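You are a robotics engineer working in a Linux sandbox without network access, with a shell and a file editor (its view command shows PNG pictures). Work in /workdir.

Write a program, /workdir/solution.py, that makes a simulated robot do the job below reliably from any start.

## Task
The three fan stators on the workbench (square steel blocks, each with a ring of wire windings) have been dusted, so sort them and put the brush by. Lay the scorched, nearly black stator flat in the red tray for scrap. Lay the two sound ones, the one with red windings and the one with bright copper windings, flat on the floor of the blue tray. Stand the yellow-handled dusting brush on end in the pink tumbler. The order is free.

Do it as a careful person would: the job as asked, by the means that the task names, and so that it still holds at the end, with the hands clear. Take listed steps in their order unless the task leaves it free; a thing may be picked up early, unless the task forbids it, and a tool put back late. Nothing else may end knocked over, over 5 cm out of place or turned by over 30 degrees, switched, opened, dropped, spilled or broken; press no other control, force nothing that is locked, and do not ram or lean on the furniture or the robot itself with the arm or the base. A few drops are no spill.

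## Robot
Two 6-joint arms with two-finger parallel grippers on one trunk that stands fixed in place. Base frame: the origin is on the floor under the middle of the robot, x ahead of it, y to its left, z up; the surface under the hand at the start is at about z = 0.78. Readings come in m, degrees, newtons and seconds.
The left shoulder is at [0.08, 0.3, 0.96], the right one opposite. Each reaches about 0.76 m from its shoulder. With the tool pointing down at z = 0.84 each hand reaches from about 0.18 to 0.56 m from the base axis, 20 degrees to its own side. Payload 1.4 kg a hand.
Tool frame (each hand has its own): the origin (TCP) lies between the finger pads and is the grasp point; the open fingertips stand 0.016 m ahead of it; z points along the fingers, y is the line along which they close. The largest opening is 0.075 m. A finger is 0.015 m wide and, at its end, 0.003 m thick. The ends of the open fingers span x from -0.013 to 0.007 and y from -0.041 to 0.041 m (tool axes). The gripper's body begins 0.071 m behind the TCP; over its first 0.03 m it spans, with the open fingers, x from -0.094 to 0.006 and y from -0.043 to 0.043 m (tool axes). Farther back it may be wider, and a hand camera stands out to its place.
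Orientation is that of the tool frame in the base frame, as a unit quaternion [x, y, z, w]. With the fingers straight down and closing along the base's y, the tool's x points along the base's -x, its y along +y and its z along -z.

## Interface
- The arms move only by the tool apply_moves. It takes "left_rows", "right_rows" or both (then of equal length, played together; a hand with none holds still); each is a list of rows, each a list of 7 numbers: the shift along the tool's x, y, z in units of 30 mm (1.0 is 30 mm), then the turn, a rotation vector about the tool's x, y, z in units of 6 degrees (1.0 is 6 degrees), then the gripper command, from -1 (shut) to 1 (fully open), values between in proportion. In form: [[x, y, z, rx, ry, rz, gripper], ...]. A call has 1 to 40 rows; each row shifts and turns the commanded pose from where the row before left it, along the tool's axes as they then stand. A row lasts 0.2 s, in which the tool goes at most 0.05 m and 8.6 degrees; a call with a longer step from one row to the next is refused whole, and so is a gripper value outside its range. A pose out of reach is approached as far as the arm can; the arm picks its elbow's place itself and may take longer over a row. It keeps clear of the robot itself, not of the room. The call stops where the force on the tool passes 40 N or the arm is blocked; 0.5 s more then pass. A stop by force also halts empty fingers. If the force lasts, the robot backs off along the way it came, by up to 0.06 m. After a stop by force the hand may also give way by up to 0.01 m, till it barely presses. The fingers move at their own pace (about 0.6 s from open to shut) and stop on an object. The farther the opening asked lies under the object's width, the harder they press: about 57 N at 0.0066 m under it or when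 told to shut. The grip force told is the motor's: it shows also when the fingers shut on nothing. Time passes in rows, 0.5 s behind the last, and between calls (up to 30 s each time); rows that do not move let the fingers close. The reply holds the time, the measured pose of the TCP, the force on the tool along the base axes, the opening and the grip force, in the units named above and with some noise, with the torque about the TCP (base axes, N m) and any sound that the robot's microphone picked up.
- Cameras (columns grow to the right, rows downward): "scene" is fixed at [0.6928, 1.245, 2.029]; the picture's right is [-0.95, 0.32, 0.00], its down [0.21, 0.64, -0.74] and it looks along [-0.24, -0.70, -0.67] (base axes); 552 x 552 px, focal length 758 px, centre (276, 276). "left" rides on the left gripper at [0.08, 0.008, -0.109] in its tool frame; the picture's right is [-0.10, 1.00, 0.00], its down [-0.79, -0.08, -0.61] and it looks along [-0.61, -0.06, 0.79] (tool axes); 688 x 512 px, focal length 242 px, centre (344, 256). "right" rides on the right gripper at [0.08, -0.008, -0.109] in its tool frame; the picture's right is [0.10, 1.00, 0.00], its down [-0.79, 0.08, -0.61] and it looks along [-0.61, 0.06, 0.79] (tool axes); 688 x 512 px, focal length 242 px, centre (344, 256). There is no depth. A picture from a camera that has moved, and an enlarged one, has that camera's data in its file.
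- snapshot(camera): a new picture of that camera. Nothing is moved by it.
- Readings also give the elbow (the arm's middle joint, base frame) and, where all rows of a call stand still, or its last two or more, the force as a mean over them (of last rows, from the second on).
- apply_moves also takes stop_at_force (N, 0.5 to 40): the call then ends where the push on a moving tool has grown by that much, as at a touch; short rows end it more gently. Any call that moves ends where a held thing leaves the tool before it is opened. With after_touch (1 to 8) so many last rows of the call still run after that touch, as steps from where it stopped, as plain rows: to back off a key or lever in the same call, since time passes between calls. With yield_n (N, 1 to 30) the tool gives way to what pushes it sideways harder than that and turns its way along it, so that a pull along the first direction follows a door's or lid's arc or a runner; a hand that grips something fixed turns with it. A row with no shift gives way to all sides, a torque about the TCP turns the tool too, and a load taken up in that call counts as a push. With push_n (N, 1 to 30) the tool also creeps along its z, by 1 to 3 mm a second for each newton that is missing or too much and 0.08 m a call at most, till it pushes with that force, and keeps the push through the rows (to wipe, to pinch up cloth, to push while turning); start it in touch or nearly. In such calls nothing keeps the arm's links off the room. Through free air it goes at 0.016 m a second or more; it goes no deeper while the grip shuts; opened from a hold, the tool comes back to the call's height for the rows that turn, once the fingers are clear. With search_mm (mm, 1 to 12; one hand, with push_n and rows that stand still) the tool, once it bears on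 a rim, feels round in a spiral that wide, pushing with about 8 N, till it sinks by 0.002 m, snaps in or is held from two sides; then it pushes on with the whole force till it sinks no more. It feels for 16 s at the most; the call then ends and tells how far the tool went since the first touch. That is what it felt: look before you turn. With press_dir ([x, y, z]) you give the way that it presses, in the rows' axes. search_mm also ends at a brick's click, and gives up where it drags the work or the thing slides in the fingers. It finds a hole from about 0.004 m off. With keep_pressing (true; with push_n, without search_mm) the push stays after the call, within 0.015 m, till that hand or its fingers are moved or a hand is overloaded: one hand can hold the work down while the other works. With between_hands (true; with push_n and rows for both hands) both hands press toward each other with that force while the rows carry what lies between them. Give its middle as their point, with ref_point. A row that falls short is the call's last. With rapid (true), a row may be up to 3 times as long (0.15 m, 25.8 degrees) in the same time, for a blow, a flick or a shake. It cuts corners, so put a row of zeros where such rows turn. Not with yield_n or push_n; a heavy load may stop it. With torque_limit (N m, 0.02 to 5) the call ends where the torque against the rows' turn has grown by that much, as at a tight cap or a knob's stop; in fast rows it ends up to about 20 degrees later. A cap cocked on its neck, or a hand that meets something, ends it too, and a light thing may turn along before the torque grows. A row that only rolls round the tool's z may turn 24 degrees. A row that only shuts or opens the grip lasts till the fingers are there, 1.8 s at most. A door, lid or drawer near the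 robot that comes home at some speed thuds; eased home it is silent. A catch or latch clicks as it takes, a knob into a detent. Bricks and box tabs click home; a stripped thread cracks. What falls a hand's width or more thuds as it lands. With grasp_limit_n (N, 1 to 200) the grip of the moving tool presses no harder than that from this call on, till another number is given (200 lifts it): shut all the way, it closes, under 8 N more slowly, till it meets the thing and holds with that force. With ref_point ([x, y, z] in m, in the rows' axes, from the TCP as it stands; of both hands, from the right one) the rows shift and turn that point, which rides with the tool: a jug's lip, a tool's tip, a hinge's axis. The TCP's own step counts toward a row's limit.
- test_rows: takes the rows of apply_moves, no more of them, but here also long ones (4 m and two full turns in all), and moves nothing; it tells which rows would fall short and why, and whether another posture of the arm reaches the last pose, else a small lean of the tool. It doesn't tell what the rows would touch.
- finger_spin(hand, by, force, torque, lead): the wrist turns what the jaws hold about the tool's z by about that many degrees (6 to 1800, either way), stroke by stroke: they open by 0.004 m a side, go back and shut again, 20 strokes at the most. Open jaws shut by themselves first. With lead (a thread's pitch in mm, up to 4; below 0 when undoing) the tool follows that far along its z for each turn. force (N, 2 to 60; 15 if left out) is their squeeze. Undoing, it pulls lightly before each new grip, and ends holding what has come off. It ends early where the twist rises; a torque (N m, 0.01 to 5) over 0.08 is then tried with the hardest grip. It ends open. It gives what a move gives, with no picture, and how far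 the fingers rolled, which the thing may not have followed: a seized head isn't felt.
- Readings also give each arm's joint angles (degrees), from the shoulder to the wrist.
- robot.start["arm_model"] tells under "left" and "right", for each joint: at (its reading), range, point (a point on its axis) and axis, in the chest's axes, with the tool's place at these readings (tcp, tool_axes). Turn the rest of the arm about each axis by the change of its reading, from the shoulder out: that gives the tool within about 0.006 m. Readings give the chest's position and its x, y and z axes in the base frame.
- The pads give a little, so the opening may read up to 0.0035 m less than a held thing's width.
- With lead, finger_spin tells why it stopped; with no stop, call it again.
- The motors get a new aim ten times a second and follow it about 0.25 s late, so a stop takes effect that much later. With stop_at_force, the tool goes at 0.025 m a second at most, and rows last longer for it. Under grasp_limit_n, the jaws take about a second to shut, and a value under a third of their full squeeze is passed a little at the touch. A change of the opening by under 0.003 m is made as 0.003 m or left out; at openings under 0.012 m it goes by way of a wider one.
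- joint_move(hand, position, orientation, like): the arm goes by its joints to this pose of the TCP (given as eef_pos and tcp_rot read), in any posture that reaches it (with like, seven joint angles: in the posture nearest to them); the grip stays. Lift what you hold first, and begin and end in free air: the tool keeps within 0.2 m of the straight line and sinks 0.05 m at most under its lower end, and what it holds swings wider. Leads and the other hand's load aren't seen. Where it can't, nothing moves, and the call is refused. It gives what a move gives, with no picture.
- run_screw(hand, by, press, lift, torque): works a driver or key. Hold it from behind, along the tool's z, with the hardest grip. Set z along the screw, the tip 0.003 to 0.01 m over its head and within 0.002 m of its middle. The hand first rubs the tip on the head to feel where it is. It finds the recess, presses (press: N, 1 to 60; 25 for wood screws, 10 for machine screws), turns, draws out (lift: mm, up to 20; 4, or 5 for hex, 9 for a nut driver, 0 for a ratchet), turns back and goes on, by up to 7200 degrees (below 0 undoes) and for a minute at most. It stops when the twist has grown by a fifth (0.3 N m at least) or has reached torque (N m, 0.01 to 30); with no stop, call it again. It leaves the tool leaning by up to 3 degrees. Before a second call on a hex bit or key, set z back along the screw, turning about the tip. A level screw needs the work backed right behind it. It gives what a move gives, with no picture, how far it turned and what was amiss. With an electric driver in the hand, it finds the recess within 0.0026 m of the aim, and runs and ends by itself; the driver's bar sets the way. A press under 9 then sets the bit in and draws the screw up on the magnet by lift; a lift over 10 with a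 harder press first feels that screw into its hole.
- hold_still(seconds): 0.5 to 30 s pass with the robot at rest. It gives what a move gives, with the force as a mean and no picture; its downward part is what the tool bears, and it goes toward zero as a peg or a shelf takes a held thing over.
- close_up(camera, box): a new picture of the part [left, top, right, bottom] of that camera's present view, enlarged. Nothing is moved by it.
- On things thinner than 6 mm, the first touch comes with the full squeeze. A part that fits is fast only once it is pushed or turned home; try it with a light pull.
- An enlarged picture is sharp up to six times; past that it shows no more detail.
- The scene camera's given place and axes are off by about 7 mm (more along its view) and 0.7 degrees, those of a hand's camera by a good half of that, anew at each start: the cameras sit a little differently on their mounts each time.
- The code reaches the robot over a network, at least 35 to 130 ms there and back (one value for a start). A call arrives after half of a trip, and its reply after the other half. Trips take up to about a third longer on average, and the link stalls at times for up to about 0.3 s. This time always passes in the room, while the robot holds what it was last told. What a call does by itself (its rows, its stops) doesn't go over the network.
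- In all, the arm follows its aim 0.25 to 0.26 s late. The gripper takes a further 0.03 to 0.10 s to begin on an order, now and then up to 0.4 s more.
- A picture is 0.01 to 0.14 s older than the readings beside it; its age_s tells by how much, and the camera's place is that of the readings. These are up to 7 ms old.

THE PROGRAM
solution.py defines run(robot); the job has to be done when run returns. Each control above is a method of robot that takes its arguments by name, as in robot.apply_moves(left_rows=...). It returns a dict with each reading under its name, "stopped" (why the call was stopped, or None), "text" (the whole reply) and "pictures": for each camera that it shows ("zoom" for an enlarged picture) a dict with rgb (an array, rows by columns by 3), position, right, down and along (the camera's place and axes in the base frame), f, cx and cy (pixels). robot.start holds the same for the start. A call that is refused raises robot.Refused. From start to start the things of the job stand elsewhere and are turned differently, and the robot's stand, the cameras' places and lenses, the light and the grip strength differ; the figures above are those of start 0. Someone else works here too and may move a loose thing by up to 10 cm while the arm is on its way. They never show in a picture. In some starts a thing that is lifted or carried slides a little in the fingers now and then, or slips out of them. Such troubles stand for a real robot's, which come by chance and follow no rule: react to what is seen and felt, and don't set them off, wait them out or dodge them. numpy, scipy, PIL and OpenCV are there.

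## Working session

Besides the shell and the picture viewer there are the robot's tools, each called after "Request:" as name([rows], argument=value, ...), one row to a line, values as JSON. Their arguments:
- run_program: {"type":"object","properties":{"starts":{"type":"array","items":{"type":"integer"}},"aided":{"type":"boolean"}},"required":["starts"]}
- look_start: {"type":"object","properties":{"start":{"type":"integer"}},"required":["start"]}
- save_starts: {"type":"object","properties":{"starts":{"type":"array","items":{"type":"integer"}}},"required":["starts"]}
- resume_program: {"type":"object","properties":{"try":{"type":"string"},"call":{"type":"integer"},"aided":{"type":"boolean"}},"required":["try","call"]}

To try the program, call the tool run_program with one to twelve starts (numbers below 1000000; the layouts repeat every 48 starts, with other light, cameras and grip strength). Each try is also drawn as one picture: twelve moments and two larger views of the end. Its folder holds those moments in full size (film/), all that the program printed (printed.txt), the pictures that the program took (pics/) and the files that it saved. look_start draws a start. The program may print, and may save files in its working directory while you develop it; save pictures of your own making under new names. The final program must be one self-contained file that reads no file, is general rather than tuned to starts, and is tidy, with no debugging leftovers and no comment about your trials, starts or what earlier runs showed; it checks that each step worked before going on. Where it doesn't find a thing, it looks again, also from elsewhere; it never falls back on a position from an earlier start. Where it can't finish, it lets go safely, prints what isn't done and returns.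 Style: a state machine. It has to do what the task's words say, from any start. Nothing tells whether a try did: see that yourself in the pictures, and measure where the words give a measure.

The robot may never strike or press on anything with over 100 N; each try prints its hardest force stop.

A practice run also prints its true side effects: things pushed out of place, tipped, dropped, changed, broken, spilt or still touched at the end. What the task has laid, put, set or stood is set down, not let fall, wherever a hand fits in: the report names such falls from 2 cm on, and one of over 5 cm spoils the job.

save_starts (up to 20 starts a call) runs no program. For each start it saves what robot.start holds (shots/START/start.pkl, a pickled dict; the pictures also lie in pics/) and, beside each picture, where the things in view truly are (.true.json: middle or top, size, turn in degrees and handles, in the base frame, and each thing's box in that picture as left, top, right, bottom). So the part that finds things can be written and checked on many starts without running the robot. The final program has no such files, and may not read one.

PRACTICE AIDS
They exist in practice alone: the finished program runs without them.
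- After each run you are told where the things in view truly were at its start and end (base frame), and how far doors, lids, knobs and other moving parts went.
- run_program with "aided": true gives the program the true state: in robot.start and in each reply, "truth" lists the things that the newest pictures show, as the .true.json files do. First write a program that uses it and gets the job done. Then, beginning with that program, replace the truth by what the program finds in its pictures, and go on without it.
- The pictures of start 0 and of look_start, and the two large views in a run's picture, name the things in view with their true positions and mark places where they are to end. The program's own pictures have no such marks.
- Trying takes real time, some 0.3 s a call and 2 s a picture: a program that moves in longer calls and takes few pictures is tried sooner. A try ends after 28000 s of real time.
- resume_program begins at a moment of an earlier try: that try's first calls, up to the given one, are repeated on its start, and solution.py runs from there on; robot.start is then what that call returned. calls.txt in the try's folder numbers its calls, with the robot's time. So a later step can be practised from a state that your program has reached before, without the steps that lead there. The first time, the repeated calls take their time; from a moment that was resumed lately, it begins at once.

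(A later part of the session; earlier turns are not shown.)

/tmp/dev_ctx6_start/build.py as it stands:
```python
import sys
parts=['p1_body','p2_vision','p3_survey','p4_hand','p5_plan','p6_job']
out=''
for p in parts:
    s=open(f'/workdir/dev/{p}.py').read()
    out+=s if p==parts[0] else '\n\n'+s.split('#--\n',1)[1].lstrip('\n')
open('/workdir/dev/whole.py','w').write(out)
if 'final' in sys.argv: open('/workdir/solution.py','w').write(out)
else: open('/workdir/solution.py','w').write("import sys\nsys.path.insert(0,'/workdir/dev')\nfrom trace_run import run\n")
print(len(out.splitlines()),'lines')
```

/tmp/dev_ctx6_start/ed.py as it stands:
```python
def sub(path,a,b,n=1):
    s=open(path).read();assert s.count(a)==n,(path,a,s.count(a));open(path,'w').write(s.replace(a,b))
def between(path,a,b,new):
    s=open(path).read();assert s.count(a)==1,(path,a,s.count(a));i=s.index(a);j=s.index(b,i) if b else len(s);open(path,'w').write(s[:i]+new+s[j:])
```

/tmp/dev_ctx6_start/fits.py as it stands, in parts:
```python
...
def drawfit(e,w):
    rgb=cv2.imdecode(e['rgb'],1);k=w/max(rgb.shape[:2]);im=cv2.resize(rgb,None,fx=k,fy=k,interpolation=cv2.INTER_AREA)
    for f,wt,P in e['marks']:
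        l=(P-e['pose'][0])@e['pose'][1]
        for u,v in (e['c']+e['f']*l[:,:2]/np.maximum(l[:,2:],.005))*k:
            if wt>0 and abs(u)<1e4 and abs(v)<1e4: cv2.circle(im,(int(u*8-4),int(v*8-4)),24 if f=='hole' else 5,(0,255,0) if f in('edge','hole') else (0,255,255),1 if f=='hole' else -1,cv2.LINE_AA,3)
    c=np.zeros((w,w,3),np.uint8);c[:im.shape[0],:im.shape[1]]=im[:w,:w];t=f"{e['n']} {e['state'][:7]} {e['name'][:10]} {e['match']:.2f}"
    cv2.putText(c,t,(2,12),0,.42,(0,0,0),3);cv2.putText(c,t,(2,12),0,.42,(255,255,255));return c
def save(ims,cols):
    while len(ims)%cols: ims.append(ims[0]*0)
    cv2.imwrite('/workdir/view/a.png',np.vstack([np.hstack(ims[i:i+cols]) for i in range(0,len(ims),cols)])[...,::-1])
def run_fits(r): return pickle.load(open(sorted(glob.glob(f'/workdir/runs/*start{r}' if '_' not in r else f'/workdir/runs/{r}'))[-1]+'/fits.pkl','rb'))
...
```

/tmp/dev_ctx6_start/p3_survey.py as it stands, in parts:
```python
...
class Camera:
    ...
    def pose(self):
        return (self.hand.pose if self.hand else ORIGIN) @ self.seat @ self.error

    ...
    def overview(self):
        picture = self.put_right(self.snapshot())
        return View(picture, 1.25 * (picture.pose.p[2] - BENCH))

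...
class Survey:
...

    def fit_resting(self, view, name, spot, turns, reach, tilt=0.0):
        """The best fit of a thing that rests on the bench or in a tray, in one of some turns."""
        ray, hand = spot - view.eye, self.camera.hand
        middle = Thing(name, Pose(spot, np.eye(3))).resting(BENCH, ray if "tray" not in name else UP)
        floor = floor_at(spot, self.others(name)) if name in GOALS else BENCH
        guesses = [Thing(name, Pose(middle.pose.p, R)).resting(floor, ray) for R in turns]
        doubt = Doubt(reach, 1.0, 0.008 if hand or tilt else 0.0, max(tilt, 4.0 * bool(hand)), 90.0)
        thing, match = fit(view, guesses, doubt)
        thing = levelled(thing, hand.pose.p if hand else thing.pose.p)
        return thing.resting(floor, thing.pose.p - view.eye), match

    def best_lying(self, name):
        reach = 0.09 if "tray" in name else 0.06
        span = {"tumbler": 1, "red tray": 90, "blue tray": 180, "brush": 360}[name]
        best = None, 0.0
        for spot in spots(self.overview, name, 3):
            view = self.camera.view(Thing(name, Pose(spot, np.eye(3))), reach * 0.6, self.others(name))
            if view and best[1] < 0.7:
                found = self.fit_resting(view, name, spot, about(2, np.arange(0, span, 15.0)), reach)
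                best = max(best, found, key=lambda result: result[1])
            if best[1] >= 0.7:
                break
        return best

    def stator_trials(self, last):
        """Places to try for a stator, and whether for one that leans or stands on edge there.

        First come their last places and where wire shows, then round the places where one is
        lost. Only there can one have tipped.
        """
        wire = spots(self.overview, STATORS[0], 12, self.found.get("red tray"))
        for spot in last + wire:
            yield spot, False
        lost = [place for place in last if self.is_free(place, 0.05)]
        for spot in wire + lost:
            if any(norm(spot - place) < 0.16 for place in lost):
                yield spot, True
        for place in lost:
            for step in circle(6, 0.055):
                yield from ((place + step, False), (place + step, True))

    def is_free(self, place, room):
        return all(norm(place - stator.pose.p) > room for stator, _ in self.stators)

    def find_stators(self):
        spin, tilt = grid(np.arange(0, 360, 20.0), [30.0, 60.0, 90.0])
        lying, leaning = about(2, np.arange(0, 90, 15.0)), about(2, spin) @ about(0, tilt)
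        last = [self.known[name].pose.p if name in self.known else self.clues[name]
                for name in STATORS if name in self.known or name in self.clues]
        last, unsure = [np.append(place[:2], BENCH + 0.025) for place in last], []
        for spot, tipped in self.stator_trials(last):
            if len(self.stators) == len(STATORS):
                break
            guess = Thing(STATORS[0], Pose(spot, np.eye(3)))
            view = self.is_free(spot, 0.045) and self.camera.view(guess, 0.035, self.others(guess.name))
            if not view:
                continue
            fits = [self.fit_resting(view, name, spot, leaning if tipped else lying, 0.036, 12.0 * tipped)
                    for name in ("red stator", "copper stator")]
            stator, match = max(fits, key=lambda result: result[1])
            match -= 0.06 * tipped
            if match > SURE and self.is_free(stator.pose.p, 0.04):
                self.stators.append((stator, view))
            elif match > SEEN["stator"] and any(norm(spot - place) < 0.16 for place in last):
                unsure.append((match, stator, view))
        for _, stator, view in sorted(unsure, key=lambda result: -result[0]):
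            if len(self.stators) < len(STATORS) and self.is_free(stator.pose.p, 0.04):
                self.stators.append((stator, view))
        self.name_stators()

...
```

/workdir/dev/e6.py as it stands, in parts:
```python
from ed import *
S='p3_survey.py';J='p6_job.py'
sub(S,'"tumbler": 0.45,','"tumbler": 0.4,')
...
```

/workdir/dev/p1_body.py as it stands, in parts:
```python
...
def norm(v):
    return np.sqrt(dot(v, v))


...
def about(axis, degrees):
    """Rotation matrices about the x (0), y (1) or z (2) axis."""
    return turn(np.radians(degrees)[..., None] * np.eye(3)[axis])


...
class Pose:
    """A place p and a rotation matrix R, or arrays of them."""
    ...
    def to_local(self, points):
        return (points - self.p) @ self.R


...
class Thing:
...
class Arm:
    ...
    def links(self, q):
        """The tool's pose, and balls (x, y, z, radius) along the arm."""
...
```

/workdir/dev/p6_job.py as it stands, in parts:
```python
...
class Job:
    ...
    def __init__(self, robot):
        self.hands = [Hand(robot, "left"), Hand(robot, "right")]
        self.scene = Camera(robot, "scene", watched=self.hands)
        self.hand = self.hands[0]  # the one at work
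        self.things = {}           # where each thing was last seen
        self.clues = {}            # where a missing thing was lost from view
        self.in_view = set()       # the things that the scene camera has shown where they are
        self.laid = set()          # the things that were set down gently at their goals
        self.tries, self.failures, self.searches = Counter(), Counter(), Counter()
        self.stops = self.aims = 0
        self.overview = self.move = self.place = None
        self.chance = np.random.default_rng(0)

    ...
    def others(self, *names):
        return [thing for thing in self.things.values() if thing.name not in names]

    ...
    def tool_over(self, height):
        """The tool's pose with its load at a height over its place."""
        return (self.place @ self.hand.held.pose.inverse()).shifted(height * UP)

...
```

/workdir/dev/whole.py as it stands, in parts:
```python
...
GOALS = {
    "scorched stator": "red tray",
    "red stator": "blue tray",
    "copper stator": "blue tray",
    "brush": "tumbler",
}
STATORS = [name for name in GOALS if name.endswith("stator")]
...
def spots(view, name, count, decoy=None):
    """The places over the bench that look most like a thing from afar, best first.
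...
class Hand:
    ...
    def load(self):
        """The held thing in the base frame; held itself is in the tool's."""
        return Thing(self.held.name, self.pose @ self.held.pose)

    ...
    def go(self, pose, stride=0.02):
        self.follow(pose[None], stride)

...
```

```bash
cd /workdir/dev; awk '$1>=139' /workdir/runs/034_start262/trace.txt | grep -v "fit brush" | cut -c1-200; echo; awk '$1>=80 && $1<=135' /workdir/runs/034_start264/trace.txt | cut -c1-200
```

```text
139 140.5   found scene tumtu[3,6] redtr[3,8] blutr[1,2] scost[3,7] redst[2,4] copst[1,3] brubr[1,4]
139 140.5 SEARCH
139 140.5 CHOOSE
139 140.5   move brush right cost 0.4 lean -10 grip [39,0,12]  to tumbler
139 140.5 APPROACH
142 154.4   sight brush True err [0,-8,-2][-1,-1,0]
145 156.9   sight brush True err [1,-7,-2][-2,-1,0]
146 158.1   settle True [0,1,2][0,0,0] trim [-1,-3,-5][0,1,0]
146 158.1 GRASP
148 160.7   touch 0 trim -11
149 162.2   gap 0.0251
149 162.2 LIFT
150 164.2   settle True [2,7,4][1,-1,0] trim [-1,-3,0][0,1,0]
150 164.2 CARRY
151 164.2   load True [1,-2,2][0,0,0] gap 0.0247 tr [3,2,9]
152 169.2 AIM_BRUSH
153 169.2   fit tumbler 0.59 d [0,0,0]
154 169.2   fit tumbler 0.83 d [4,-4,57]
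154 169.2   sight tumbler True err [7,5,-19][-1,3,0]
155 173.7   settle True [4,2,-7][0,-1,0] trim [-1,-3,0][0,1,0]
156 173.7   load True [0,-1,3][0,0,0] gap 0.0247 tr [-1,-1,-9]
157 173.7   sight_brush True err [13,15,-21][-1,3,0] vs truth [5,9,-11]
160 176.5   fit tumbler 0.62 d [0,0,0]
160 176.5 STAND_BRUSH
161 178.6 RECOVER
162 179.9 CARRY
163 179.9   load True [0,-1,3][0,0,0] gap 0.0247 tr [4,9,-10]
164 184.6 AIM_BRUSH
165 184.6   fit tumbler 0.59 d [0,-2,0]
166 184.6   fit tumbler 0.82 d [2,-3,59]
166 184.6   sight tumbler True err [8,9,-21][-2,3,0]
169 190.1   load True [0,-1,3][0,0,0] gap 0.0247 tr [0,4,-11]
170 190.1   sight_brush True err [14,17,-18][-2,3,0] vs truth [6,11,-8]
173 193.0   fit tumbler 0.61 d [0,0,0]
173 193.0 STAND_BRUSH
174 195.0 RECOVER
175 196.2 CARRY
176 196.2   load True [0,-1,3][0,0,0] gap 0.0247 tr [7,11,-7]
177 201.0 AIM_BRUSH
178 201.0   fit tumbler 0.58 d [0,1,0]
179 201.0   fit tumbler 0.82 d [0,-3,58]
179 201.0   sight tumbler True err [10,10,-20][-2,3,0]
181 205.5   load True [-5,0,12][0,-1,0] gap 0.0247 tr [9,9,-6]
182 205.5   sight_brush True err [9,11,-14][-2,3,0] vs truth [8,10,1]
184 207.2   fit tumbler 0.60 d [0,0,0]
184 207.2 STAND_BRUSH
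185 209.3 RECOVER
186 210.5 CARRY
187 210.5   load True [-5,0,12][0,-1,0] gap 0.0247 tr [7,11,1]
188 215.5 AIM_BRUSH
189 215.5   fit tumbler 0.58 d [0,1,0]
190 215.5   fit tumbler 0.82 d [0,-2,58]
190 215.5   sight tumbler True err [10,9,-20][-2,3,0]
192 220.0   load True [-5,0,12][0,-2,0] gap 0.0247 tr [9,8,-6]
193 220.0   sight_brush True err [8,10,-14][-2,3,0] vs truth [7,9,0]
197 223.4   fit tumbler 0.61 d [0,1,0]
197 223.4 STAND_BRUSH
199 225.5   fit tumbler 0.60 d [0,0,0]
201 227.3   fit tumbler 0.49 d [2,-2,0]
204 231.4   touch -9 trim -20
204 231.4 RELEASE z [-9] true [-5,-11,-9]
208 237.4 SURVEY
222 243.7   found scene redtr[3,8] blutr[3,3] scost[3,7] redst[2,3] copst[2,3] brubr[4,8]tilt73
222 243.7 SEARCH
271 253.6   found left tumtu[-4,3] blutr[-53,3] copst[37,145]tilt35 scost[-24,-564]tilt90 brubr[-4,0]tilt76
272 279.6 CHOOSE

 80  94.0   fit tumbler 0.71 d [0,1,0]
 84  99.1   touch -9 trim -18
 84  99.1 RELEASE z [-8] true [4,-2,-8]
 88 105.5 SURVEY
133 112.8   found scene tumtu[2,-1] redtr[3,-1] blutr[3,-2] scost[3,0] copst[2,0] redst[2,-3] brubr[4,4]tilt68
133 112.8 SEARCH
133 112.8 CHOOSE
133 112.8   move red stator right cost 3.8 lean 50 grip [0,0,4]  to blue tray
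133 112.8 APPROACH
```

View /workdir/runs/034_start262/film.png

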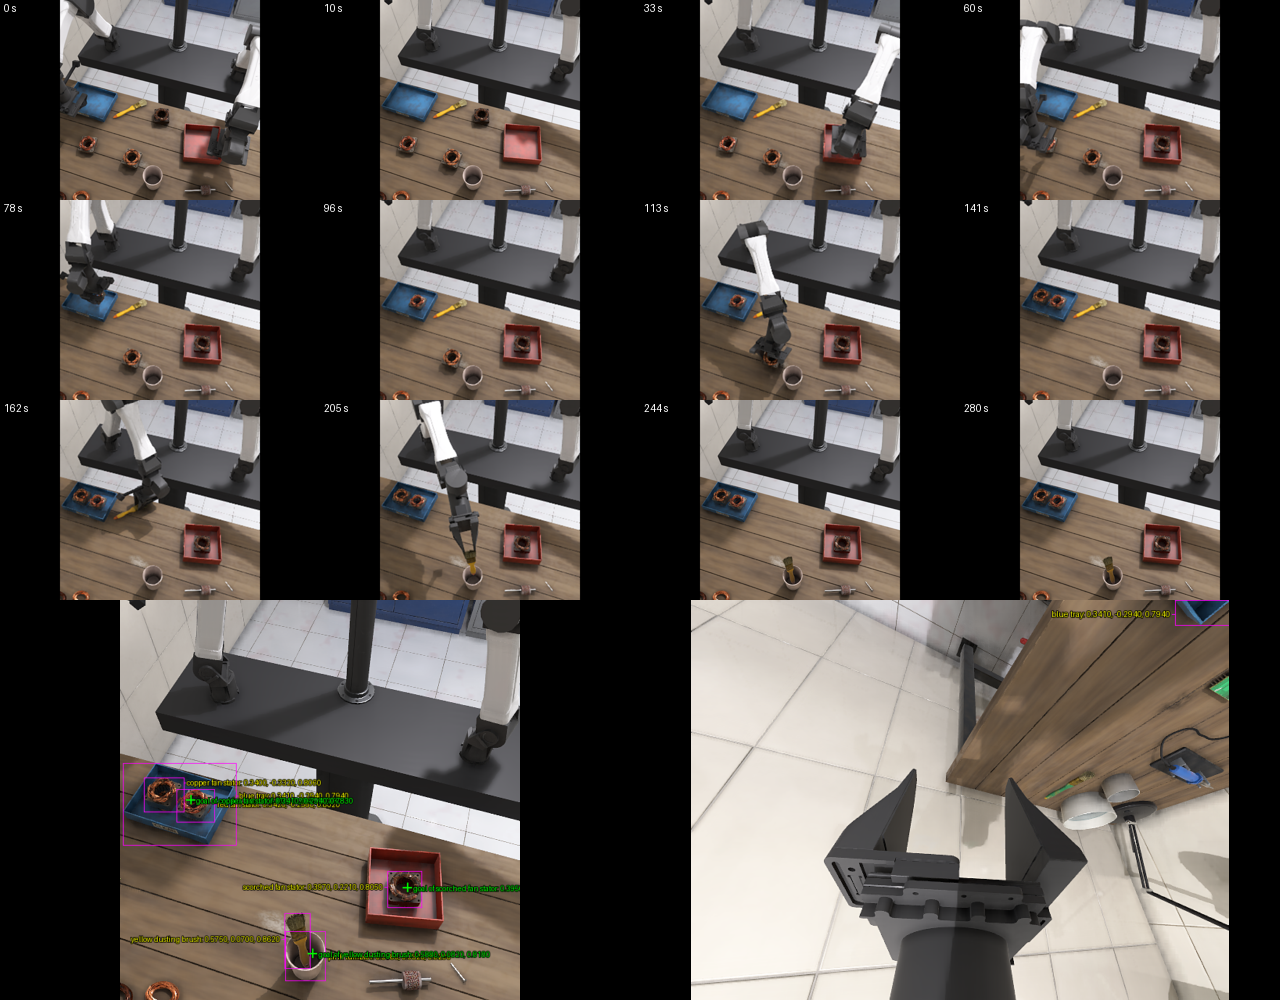

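```bash
cd /workdir/dev; python3 - <<'E'
import pickle,numpy as np,whole as W
F=pickle.load(open('/workdir/runs/034_start262/forces.pkl','rb'))
a=W.Arm(-1)
for f in F:
    if 152<=f[0]<=205:
        q=np.array(f[3]);qq=np.radians([-q[0],q[1],q[3],q[4],90-q[5],-q[6]])
        t=a.links(qq)[0]
        print(f[0],f[1],np.round(f[2]),np.round(q),np.round(t.p*1e3))
E
```

```text
152 carry [-1. -2.  2.] [ 40.  28.   0.  87.  -4.  90. -89.] [ 561. -661. 1056.]
155 aim_brush [-1. -1.  0.] [ 35.  30.   0.  86. -18.  85.  -2.] [ 586. -648. 1057.]
158 aim_brush [ 6.  4. -1.] [ 34.  30.   0.  90. -20.  85.  -2.] [ 583. -637. 1036.]
159 aim_brush [ 3.  3. -0.] [ 34.  29.   0.  90. -21.  85.  -2.] [ 584. -638. 1049.]
161 stand_brush [ 1. -0.  2.] [ 34.  31.   0.  95. -30.  85.  -2.] [ 583. -640. 1029.]
162 recover [ 5.  3. -2.] [ 34.  29.   0.  92. -27.  85.  -2.] [ 583. -640. 1050.]
164 carry [ 0. -1. -4.] [ 40.  29.   0.  87.  -7.  90. -90.] [ 566. -665. 1059.]
167 aim_brush [-1. -1.  0.] [ 35.  29.   0.  87. -22.  85.  -1.] [ 587. -644. 1070.]
168 aim_brush [2. 2. 2.] [ 35.  30.   0.  88. -22.  85.  -1.] [ 587. -648. 1055.]
171 aim_brush [7. 5. 0.] [ 34.  30.   0.  92. -24.  85.  -1.] [ 583. -641. 1032.]
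172 aim_brush [ 1.  1. -2.] [ 34.  29.   0.  92. -24.  84.  -1.] [ 584. -635. 1047.]
174 stand_brush [-1.  1.  3.] [ 34.  30.   0.  96. -31.  84.  -1.] [ 584. -633. 1024.]
175 recover [2. 1. 0.] [ 34.  29.   0.  95. -28.  84.  -1.] [ 584. -627. 1038.]
177 carry [-3. -4. -1.] [ 43.  30.   0.  83.  -5. 103. -84.] [ 524. -730. 1060.]
180 aim_brush [ 7.  6. -0.] [ 38.  30.   0.  88. -21.  98.   2.] [ 540. -706. 1054.]
183 aim_brush [ 3.  3. -2.] [ 38.  29.   0.  92. -23.  97.   2.] [ 535. -698. 1043.]
185 stand_brush [-2.  0.  3.] [ 38.  30.   0.  97. -32.  97.   2.] [ 534. -695. 1017.]
186 recover [ 1.  0. -3.] [ 37.  29.   0.  96. -29.  97.   2.] [ 535. -691. 1032.]
188 carry [-1. -2. -2.] [ 44.  30.   0.  85.  -4. 102. -84.] [ 518. -727. 1045.]
191 aim_brush [ 2.  0. -1.] [ 38.  29.   0.  90. -20.  98.   1.] [ 533. -702. 1050.]
194 aim_brush [1. 2. 1.] [ 38.  29.   0.  90. -21.  98.   1.] [ 537. -699. 1052.]
195 aim_brush [4. 4. 4.] [ 38.  29.   0.  91. -22.  98.   2.] [ 535. -700. 1050.]
196 aim_brush [-2. -0.  1.] [ 38.  29.   0.  91. -22.  98.   2.] [ 534. -703. 1041.]
198 stand_brush [1. 0. 4.] [ 38.  33.   0.  95. -30.  98.   2.] [ 535. -703. 1000.]
200 stand_brush [-3. -2.  2.] [ 38.  36.   0.  99. -36.  98.   2.] [ 532. -705.  964.]
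202 stand_brush [ 1. -0.  2.] [ 38.  41.   0. 101. -44.  98.   2.] [ 532. -705.  923.]
203 stand_brush [-1. -2.  2.] [ 38.  42.   0. 101. -45.  98.   2.] [ 532. -705.  914.]
204 stand_brush [-0.  0.  2.] [ 38.  43.   0. 101. -46.  98.   2.] [ 533. -705.  913.]
205 release [ 0.  2. -1.] [ 38.  43.   0. 101. -46.  98.   2.] [ 532. -706.  915.]
```

```bash
cd /workdir/dev; cat fits.py | head -30; python3 - <<'E'
import pickle,numpy as np,glob
for d in sorted(glob.glob('/workdir/runs/0[23][4578]_*')):
    try: F=pickle.load(open(d+'/fits.pkl','rb'))
    except Exception: continue
    o={}
    for f in F:
        if f['name']=='tumbler' and f['state']=='survey' and f['truth']:
            e=np.linalg.norm((f['p']-f['truth']['centre'])[:2])
            o.setdefault(e<0.025,[]).append(round(float(f['match']),2))
    if min(o.get(True,[1]))<0.5 or o.get(False): print(d[-12:],o)
E
```

```text
"""python3 fits.py RUN:from-to[:part,part] ... : draw the fits"""
import sys,pickle,glob,cv2,numpy as np
def drawfit(e,w):
    rgb=cv2.imdecode(e['rgb'],1);k=w/max(rgb.shape[:2]);im=cv2.resize(rgb,None,fx=k,fy=k,interpolation=cv2.INTER_AREA)
    for f,wt,P in e['marks']:
        l=(P-e['pose'][0])@e['pose'][1]
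        for u,v in (e['c']+e['f']*l[:,:2]/np.maximum(l[:,2:],.005))*k:
            if wt>0 and abs(u)<1e4 and abs(v)<1e4: cv2.circle(im,(int(u*8-4),int(v*8-4)),24 if f=='hole' else 5,(0,255,0) if f in('edge','hole') else (0,255,255),1 if f=='hole' else -1,cv2.LINE_AA,3)
    c=np.zeros((w,w,3),np.uint8);c[:im.shape[0],:im.shape[1]]=im[:w,:w];t=f"{e['n']} {e['state'][:7]} {e['name'][:10]} {e['match']:.2f}"
    cv2.putText(c,t,(2,12),0,.42,(0,0,0),3);cv2.putText(c,t,(2,12),0,.42,(255,255,255));return c
def save(ims,cols):
    while len(ims)%cols: ims.append(ims[0]*0)
    cv2.imwrite('/workdir/view/a.png',np.vstack([np.hstack(ims[i:i+cols]) for i in range(0,len(ims),cols)])[...,::-1])
def run_fits(r): return pickle.load(open(sorted(glob.glob(f'/workdir/runs/*start{r}' if '_' not in r else f'/workdir/runs/{r}'))[-1]+'/fits.pkl','rb'))
def pick(args):
    out=[]
    for a in args:
        r,span,*parts=a.split(':');lo,hi=(span.split('-')*2)[:2];parts=parts[0].split(',') if parts else ['']
        out+=[e for e in run_fits(r) if int(lo)<=e['n']<=int(hi) and any(k in e['name']+e['state'] for k in parts)]
    return out
if __name__=='__main__':
    F=pick(sys.argv[1:]);cols=3 if len(F)<=3 else 4 if len(F)<=8 else 5 if len(F)<=10 else 6;save([drawfit(e,min(380,1500//cols)) for e in F[:24]],cols);print(len(F))
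024_start108 {np.True_: [0.8, 0.8, 0.8, 0.8, 0.8, 0.61], np.False_: [0.28, 0.25]}
024_start109 {np.True_: [0.78, 0.77, 0.78, 0.64, 0.64], np.False_: [0.27, 0.29, 0.29, 0.24]}
024_start110 {np.True_: [0.8, 0.8, 0.81, 0.81, 0.58], np.False_: [0.34, 0.3]}
024_start112 {np.True_: [0.79, 0.8, 0.79, 0.79, 0.58], np.False_: [0.36, 0.27]}
024_start113 {np.True_: [0.79, 0.78, 0.79, 0.79, 0.79, 0.58], np.False_: [0.31, 0.18]}
024_start114 {np.True_: [0.8, 0.81, 0.81, 0.81, 0.58], np.False_: [0.33, 0.28]}
024_start115 {np.True_: [0.85, 0.85, 0.85, 0.85, 0.63], np.False_: [0.34, 0.32]}
024_start116 {np.True_: [0.75, 0.75, 0.74, 0.73, 0.74, 0.57], np.False_: [0.3, 0.3]}
024_start117 {np.True_: [0.81, 0.81, 0.8, 0.81, 0.55], np.False_: [0.31, 0.31]}
024_start118 {np.True_: [0.61, 0.62, 0.62, 0.62, 0.62, 0.46], np.False_: [0.15, 0.19, 0.14, 0.29, 0.15, 0.19, 0.26, 0.14, 0.34, 0.33, 0.34, 0.33]}
024_start120 {np.True_: [0.8, 0.81, 0.57, 0.58, 0.58, 0.58, 0.58], np.False_: [0.19, 0.17, 0.25, 0.19, 0.24, 0.19, 0.24, 0.11, 0.24, 0.1]}
024_start154 {np.True_: [0.75, 0.74, 0.74, 0.57], np.False_: [0.29, 0.28]}
025_start132 {np.True_: [0.76, 0.77, 0.76, 0.62, 0.62, 0.62, 0.63], np.False_: [0.22, 0.22]}
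025_start134 {np.True_: [0.82, 0.82, 0.82, 0.82, 0.82, 0.81, 0.32, 0.32], np.False_: [0.31]}
025_start161 {np.True_: [0.74, 0.74, 0.74, 0.74, 0.74, 0.53], np.False_: [0.15, 0.32]}
025_start167 {np.True_: [0.74, 0.75, 0.74, 0.75, 0.47, 0.47, 0.47], np.False_: [0.3, 0.21, 0.29, 0.21, 0.29, 0.33]}
025_start171 {np.True_: [0.78, 0.78, 0.78, 0.78, 0.64, 0.64, 0.64], np.False_: [0.29, 0.43, 0.29, 0.43, 0.28, 0.34]}
025_start181 {np.True_: [0.85, 0.85, 0.85, 0.68, 0.68, 0.68, 0.68, 0.68, 0.69, 0.68, 0.68], np.False_: [0.21, 0.3, 0.22, 0.32, 0.32, 0.22, 0.31, 0.22, 0.31, 0.22, 0.41, 0.22, 0.37, 0.22, 0.34, 0.36]}
025_start185 {np.True_: [0.76, 0.76, 0.76, 0.76, 0.61, 0.6, 0.59, 0.59, 0.57, 0.56, 0.56, 0.56], np.False_: [0.19, 0.19, 0.19, 0.19]}
025_start188 {np.True_: [0.69, 0.71, 0.71, 0.7, 0.42, 0.41, 0.42, 0.42, 0.42], np.False_: [0.27, -0.01, 0.27, 0.22, 0.32, 0.22, 0.31, 0.22, 0.32, 0.21, 0.32, 0.31]}
025_start189 {np.True_: [0.77, 0.77, 0.77, 0.57, 0.57, 0.57], np.False_: [0.32, 0.21, 0.33, 0.2, 0.34, 0.21]}
025_start190 {np.True_: [0.79, 0.78, 0.79, 0.58, 0.59, 0.57], np.False_: [0.27, 0.19, 0.28, 0.19, 0.19, 0.17]}
025_start202 {np.True_: [0.74, 0.79, 0.8, 0.79, 0.54, 0.52, 0.54], np.False_: [0.13, 0.27, 0.16, 0.21, 0.13, 0.27]}
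027_start134 {np.True_: [0.81, 0.82, 0.82, 0.81, 0.82, 0.82, 0.82, 0.64, 0.37], np.False_: [0.31]}
027_start240 {np.True_: [0.81, 0.8, 0.8, 0.8, 0.54], np.False_: [0.3, 0.34]}
027_start241 {np.True_: [0.62, 0.62, 0.61, 0.4, 0.41], np.False_: [0.18, 0.19, 0.31, 0.19, 0.25, 0.33, 0.26, 0.21, 0.19, 0.3]}
027_start242 {np.True_: [0.74, 0.74, 0.74, 0.74, 0.5], np.False_: [0.33, 0.19]}
027_start243 {np.True_: [0.8, 0.8, 0.8, 0.79, 0.68], np.False_: [0.32, 0.3]}
027_start244 {np.True_: [0.76, 0.76, 0.77, 0.77, 0.64, 0.39], np.False_: [0.35]}
027_start245 {np.True_: [0.81, 0.81, 0.82, 0.81, 0.56], np.False_: [0.3, 0.31]}
027_start246 {np.True_: [0.79, 0.77, 0.77, 0.77, 0.56], np.False_: [0.29, 0.14]}
027_start247 {np.True_: [0.78, 0.77, 0.77, 0.77, 0.57], np.False_: [0.32, 0.24]}
027_start248 {np.True_: [0.81, 0.81, 0.81, 0.63, 0.61, 0.62, 0.6, 0.62, 0.62], np.False_: [0.26, 0.25, 0.28]}
027_start249 {np.True_: [0.79, 0.79, 0.79, 0.79, 0.65], np.False_: [0.41, 0.29]}
028_start229 {np.True_: [0.73, 0.73, 0.73, 0.73, 0.56, 0.56, 0.57, 0.56, 0.56, 0.57], np.False_: [0.21, 0.29, 0.21, 0.26, 0.35, 0.21, 0.36, 0.2, 0.36, 0.27, 0.32, 0.32]}
028_start250 {np.True_: [0.77, 0.76, 0.76, 0.76, 0.79, 0.57, 0.57], np.False_: [0.29, 0.26, 0.29, 0.27]}
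028_start251 {np.True_: [0.82, 0.82, 0.82, 0.83, 0.56], np.False_: [0.26, 0.24]}
028_start252 {np.True_: [0.82, 0.82, 0.82, 0.83, 0.82, 0.6], np.False_: [0.3, 0.32]}
028_start253 {np.True_: [0.79, 0.76, 0.77, 0.77, 0.77, 0.64, 0.65], np.False_: [0.27]}
028_start254 {np.True_: [0.83, 0.83, 0.83, 0.83, 0.83, 0.83, 0.59, 0.59, 0.59], np.False_: [0.31, 0.13, 0.31, 0.28, 0.28, 0.32]}
028_start255 {np.True_: [0.82, 0.83, 0.83, 0.82, 0.64, 0.64, 0.64], np.False_: [0.32, 0.29, 0.32, 0.29, 0.32, 0.28]}
028_start256 {np.False_: [0.14, 0.35, 0.27, 0.13, 0.35, 0.28, 0.14, 0.37, 0.14, 0.35, 0.14, 0.28, 0.14, 0.29, 0.29, 0.14, 0.29, 0.28, 0.15, 0.29, 0.29, 0.14, 0.29, 0.36, 0.14, 0.28, 0.14, 0.28, 0.36, 0.14, 0.25], np.True_: [0.56, 0.34, 0.36, 0.36, 0.37]}
028_start257 {np.True_: [0.78, 0.75, 0.76, 0.75, 0.58, 0.58], np.False_: [0.26]}
028_start258 {np.True_: [0.82, 0.82, 0.82, 0.82, 0.82, 0.82, 0.55], np.False_: [0.29, 0.24]}
028_start259 {np.True_: [0.83, 0.83, 0.83, 0.83, 0.83, 0.83, 0.57, 0.57], np.False_: [0.31, 0.29, 0.28, 0.29]}
028_start260 {np.True_: [0.79, 0.8, 0.8, 0.8, 0.79, 0.67], np.False_: [0.28, 0.28]}
34_start2018 {np.True_: [0.74, 0.73, 0.74, 0.73, 0.65, 0.66], np.False_: [0.26]}
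34_start2035 {np.True_: [0.79, 0.79, 0.79, 0.79, 0.79, 0.64], np.False_: [0.34, 0.33]}
034_start211 {np.True_: [0.77, 0.76, 0.76, 0.75, 0.76, 0.69, 0.7], np.False_: [0.38]}
034_start230 {np.True_: [0.76, 0.76, 0.76, 0.75, 0.76, 0.76, 0.7, 0.7], np.False_: [0.29]}
034_start256 {np.True_: [0.79, 0.77, 0.77, 0.77, 0.61], np.False_: [0.14, 0.3]}
034_start259 {np.True_: [0.83, 0.83, 0.83, 0.83, 0.56], np.False_: [0.32, 0.29]}
034_start261 {np.True_: [0.79, 0.81, 0.81, 0.8, 0.8, 0.57], np.False_: [0.13, 0.2]}
034_start262 {np.True_: [0.61, 0.6, 0.6, 0.61, 0.39], np.False_: [0.12, 0.18, 0.32, 0.08, 0.27, 0.32, 0.29, 0.32, 0.28, 0.32]}
034_start264 {np.True_: [0.76, 0.76, 0.56, 0.56, 0.53], np.False_: [0.17, 0.19, 0.19, 0.19, 0.17, 0.18]}
```

```bash
cd /workdir/dev; python3 - <<'E'
import fits,numpy as np
F=[e for e in fits.run_fits('034_start262') if e['state']=='search' and e['match']>0.4]
print([(e['n'],e['name'][:3],round(e['match'],2),round(float(np.linalg.norm(e['p']-e['pose'][0])),2)) for e in F])
fits.save([fits.drawfit(e,250) for e in F[:18]],6)
E
```

```text
[(225, 'tum', np.float64(0.77), 0.32), (227, 'blu', np.float64(0.43), 0.98), (228, 'blu', np.float64(0.64), 0.54), (229, 'blu', np.float64(0.7), 0.54), (236, 'red', np.float64(0.42), 0.32), (238, 'red', np.float64(0.46), 0.47), (238, 'cop', np.float64(0.46), 0.48), (247, 'cop', np.float64(0.42), 0.26), (249, 'red', np.float64(0.48), 0.48), (249, 'cop', np.float64(0.45), 0.48), (251, 'red', np.float64(0.48), 0.46), (251, 'cop', np.float64(0.6), 0.46), (261, 'cop', np.float64(0.49), 0.54), (263, 'red', np.float64(0.42), 0.51), (263, 'cop', np.float64(0.47), 0.48), (269, 'cop', np.float64(0.6), 0.45), (271, 'bru', np.float64(0.57), 0.3)]
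```

View /workdir/view/a.png

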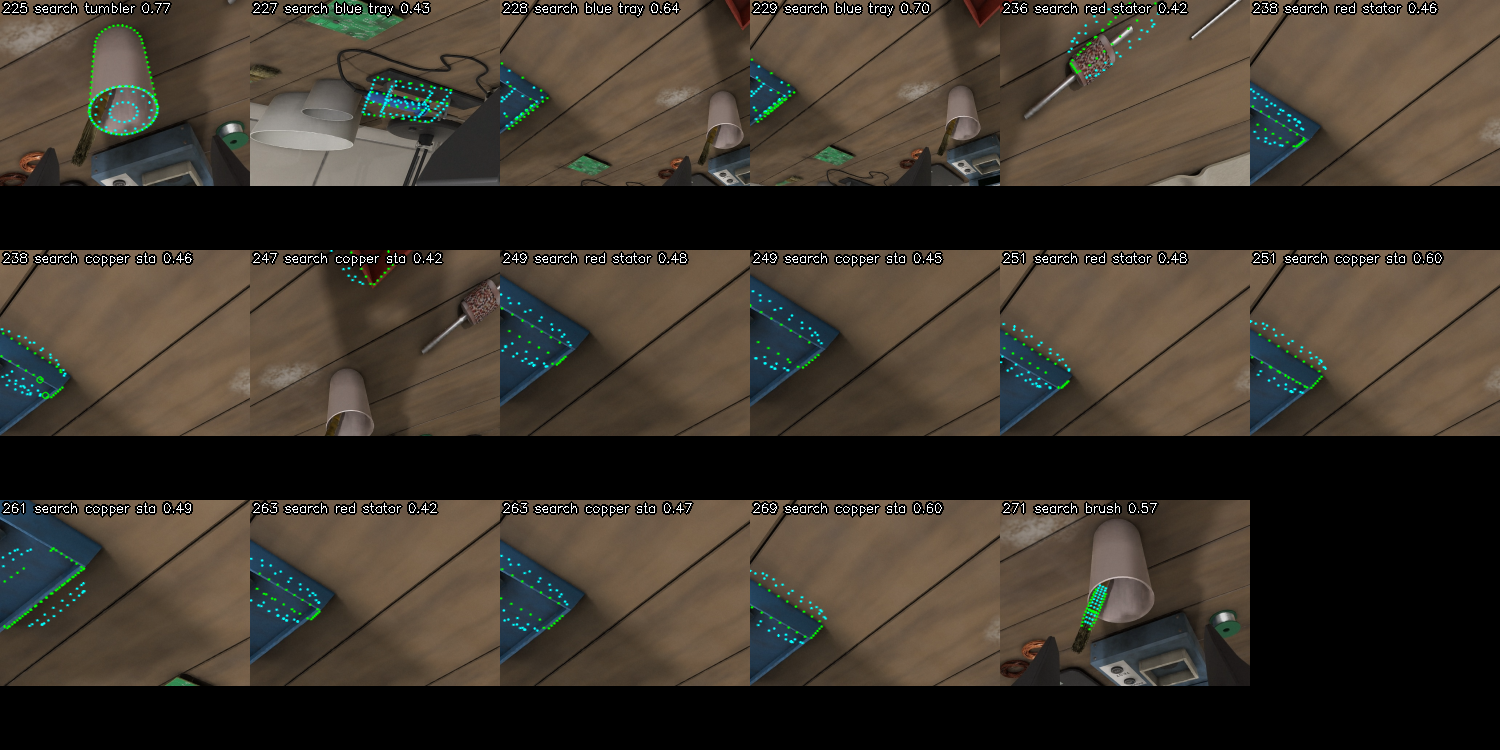

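```bash
cd /workdir/dev; python3 - <<'E'
from ed import *
between('p3_survey.py','    def best_lying(self, name):','    def stator_trials','''    def best_lying(self, name):
        """The best fit of a container or the lying brush; a container that has stayed counts for more."""
        reach = 0.09 if "tray" in name else 0.06
        span = {"tumbler": 1, "red tray": 90, "blue tray": 180, "brush": 360}[name]
        last = [self.known[name].pose.p] if name in self.known and name not in GOALS else []
        best = None, 0.0
        for spot in last + spots(self.overview, name, 3):
            view = self.view(name, spot, reach * 0.6)
            if view:
                thing, match = self.fit_resting(view, name, spot, about(2, np.arange(0, span, 15.0)), reach)
                match += 0.1 * any(norm(thing.pose.p - place) < 0.01 for place in last)
                best = max(best, (thing, match), key=lambda result: result[1])
            if best[1] >= 0.7:
                break
        return best

''')
sub('p3_survey.py','''    def fit_resting(self''','''    def view(self, name, spot, margin):
        """An enlarged view of a spot; a hand's camera isn't trusted far off or at its picture's rim."""
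        local = self.overview.picture.pose.to_local(spot)
        if self.camera.hand and (norm(local) > 0.5 or norm(local[:2]) > local[2]):
            return None
        return self.camera.view(Thing(name, Pose(spot, np.eye(3))), margin, self.others(name))

    def fit_resting(self''')
sub('p3_survey.py','''            guess = Thing(STATORS[0], Pose(spot, np.eye(3)))
            view = self.is_free(spot, 0.045) and self.camera.view(guess, 0.035, self.others(guess.name))
''','''            view = self.is_free(spot, 0.045) and self.view(STATORS[0], spot, 0.035)
''')
sub('p6_job.py','''        hand = self.hand
        for height in (0.075, 0.04):
            hand.go(self.tool_over(height), 0.012)
            free = hand.pose.p[2] < self.tool_over(height + 0.016).p[2]
''','''        hand = self.hand
        hand.trim[2] = min(hand.trim[2], 0)
        for height in (0.075, 0.04):
            hand.go(self.tool_over(height), 0.012)
            free = hand.pose.p[2] < self.tool_over(height + 0.018).p[2]
''')
E
python3 build.py; grep -n "def \|^from\|^import" vt.py | head -30; sed -n 1,40p t40.py | head -60
```

```text
1888 lines
1:import pickle,glob,time,sys
2:from p5_plan import *
4:def logs(pat='../runs/00[78]*'):
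8:def as_thing(t): return Thing(NAMES[t['name']],Pose(np.array(t['centre'],float),about(2,float(t['yaw']))))
9:def yaw(th): return np.degrees(np.arctan2(th.pose.R[1,0],th.pose.R[0,0]))
10:def tilt(th): return np.degrees(np.arccos(np.clip(abs(th.pose.R[2,2]),-1,1)))
11:def draw(view,th=None,marks=None,w=320,text=''):
17:def save(ims,cols,path='/workdir/view/a.png'):
21:def view_of(e,**k):
24:def mm(v): return str((np.asarray(v)*1000).round().astype(int).tolist()).replace(' ','')
25:def c6(c): return mm(c[:3])+str(np.degrees(c[3:]).round().astype(int).tolist()).replace(' ','')
from vt import *
from common import load,truth
import os
x,y=grid(np.arange(0.3,0.75,0.01),np.arange(-0.55,0.55,0.01));P=np.stack([x,y,0*x+BENCH],-1)
out={c:[] for c in('scene','left','right')}
for s in sorted(map(int,os.listdir('../shots'))):
    st=load(s)
    for c in out:
        pic=Picture.read(st['pictures'][c]);px=pic.project(P);ok=((px>0)&(px<pic.size-1)).all(-1)
        logs=np.log(blur(pic.rgb.astype(np.float32),1.5)+8);L=logs[px[ok,1].astype(int),px[ok,0].astype(int)]
        t=L[:,[0,2]]-L[:,[1]]
        like=(np.abs(t-[0.18,-0.21])<[0.15,0.2]).all(1)
        m=np.median(t[like],0)
        near=(np.abs(t-m)<0.06).all(1);m2=np.median(t[near],0)
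        grey=logs[...,[0,2]]-logs[...,[1]]
        old=((np.abs(grey[...,0]-.18)<.12)&(np.abs(grey[...,1]+.24)<.12)).mean()
        out[c].append((s,ok.sum(),like.mean(),near.mean(),*m2,*(m-m2),old))
for c,o in out.items():
    o=np.array(o);print(c);np.set_printoptions(precision=3,suppress=True,linewidth=150)
    print(np.percentile(o[:,1:],[0,3,50,97,100],axis=0))
```

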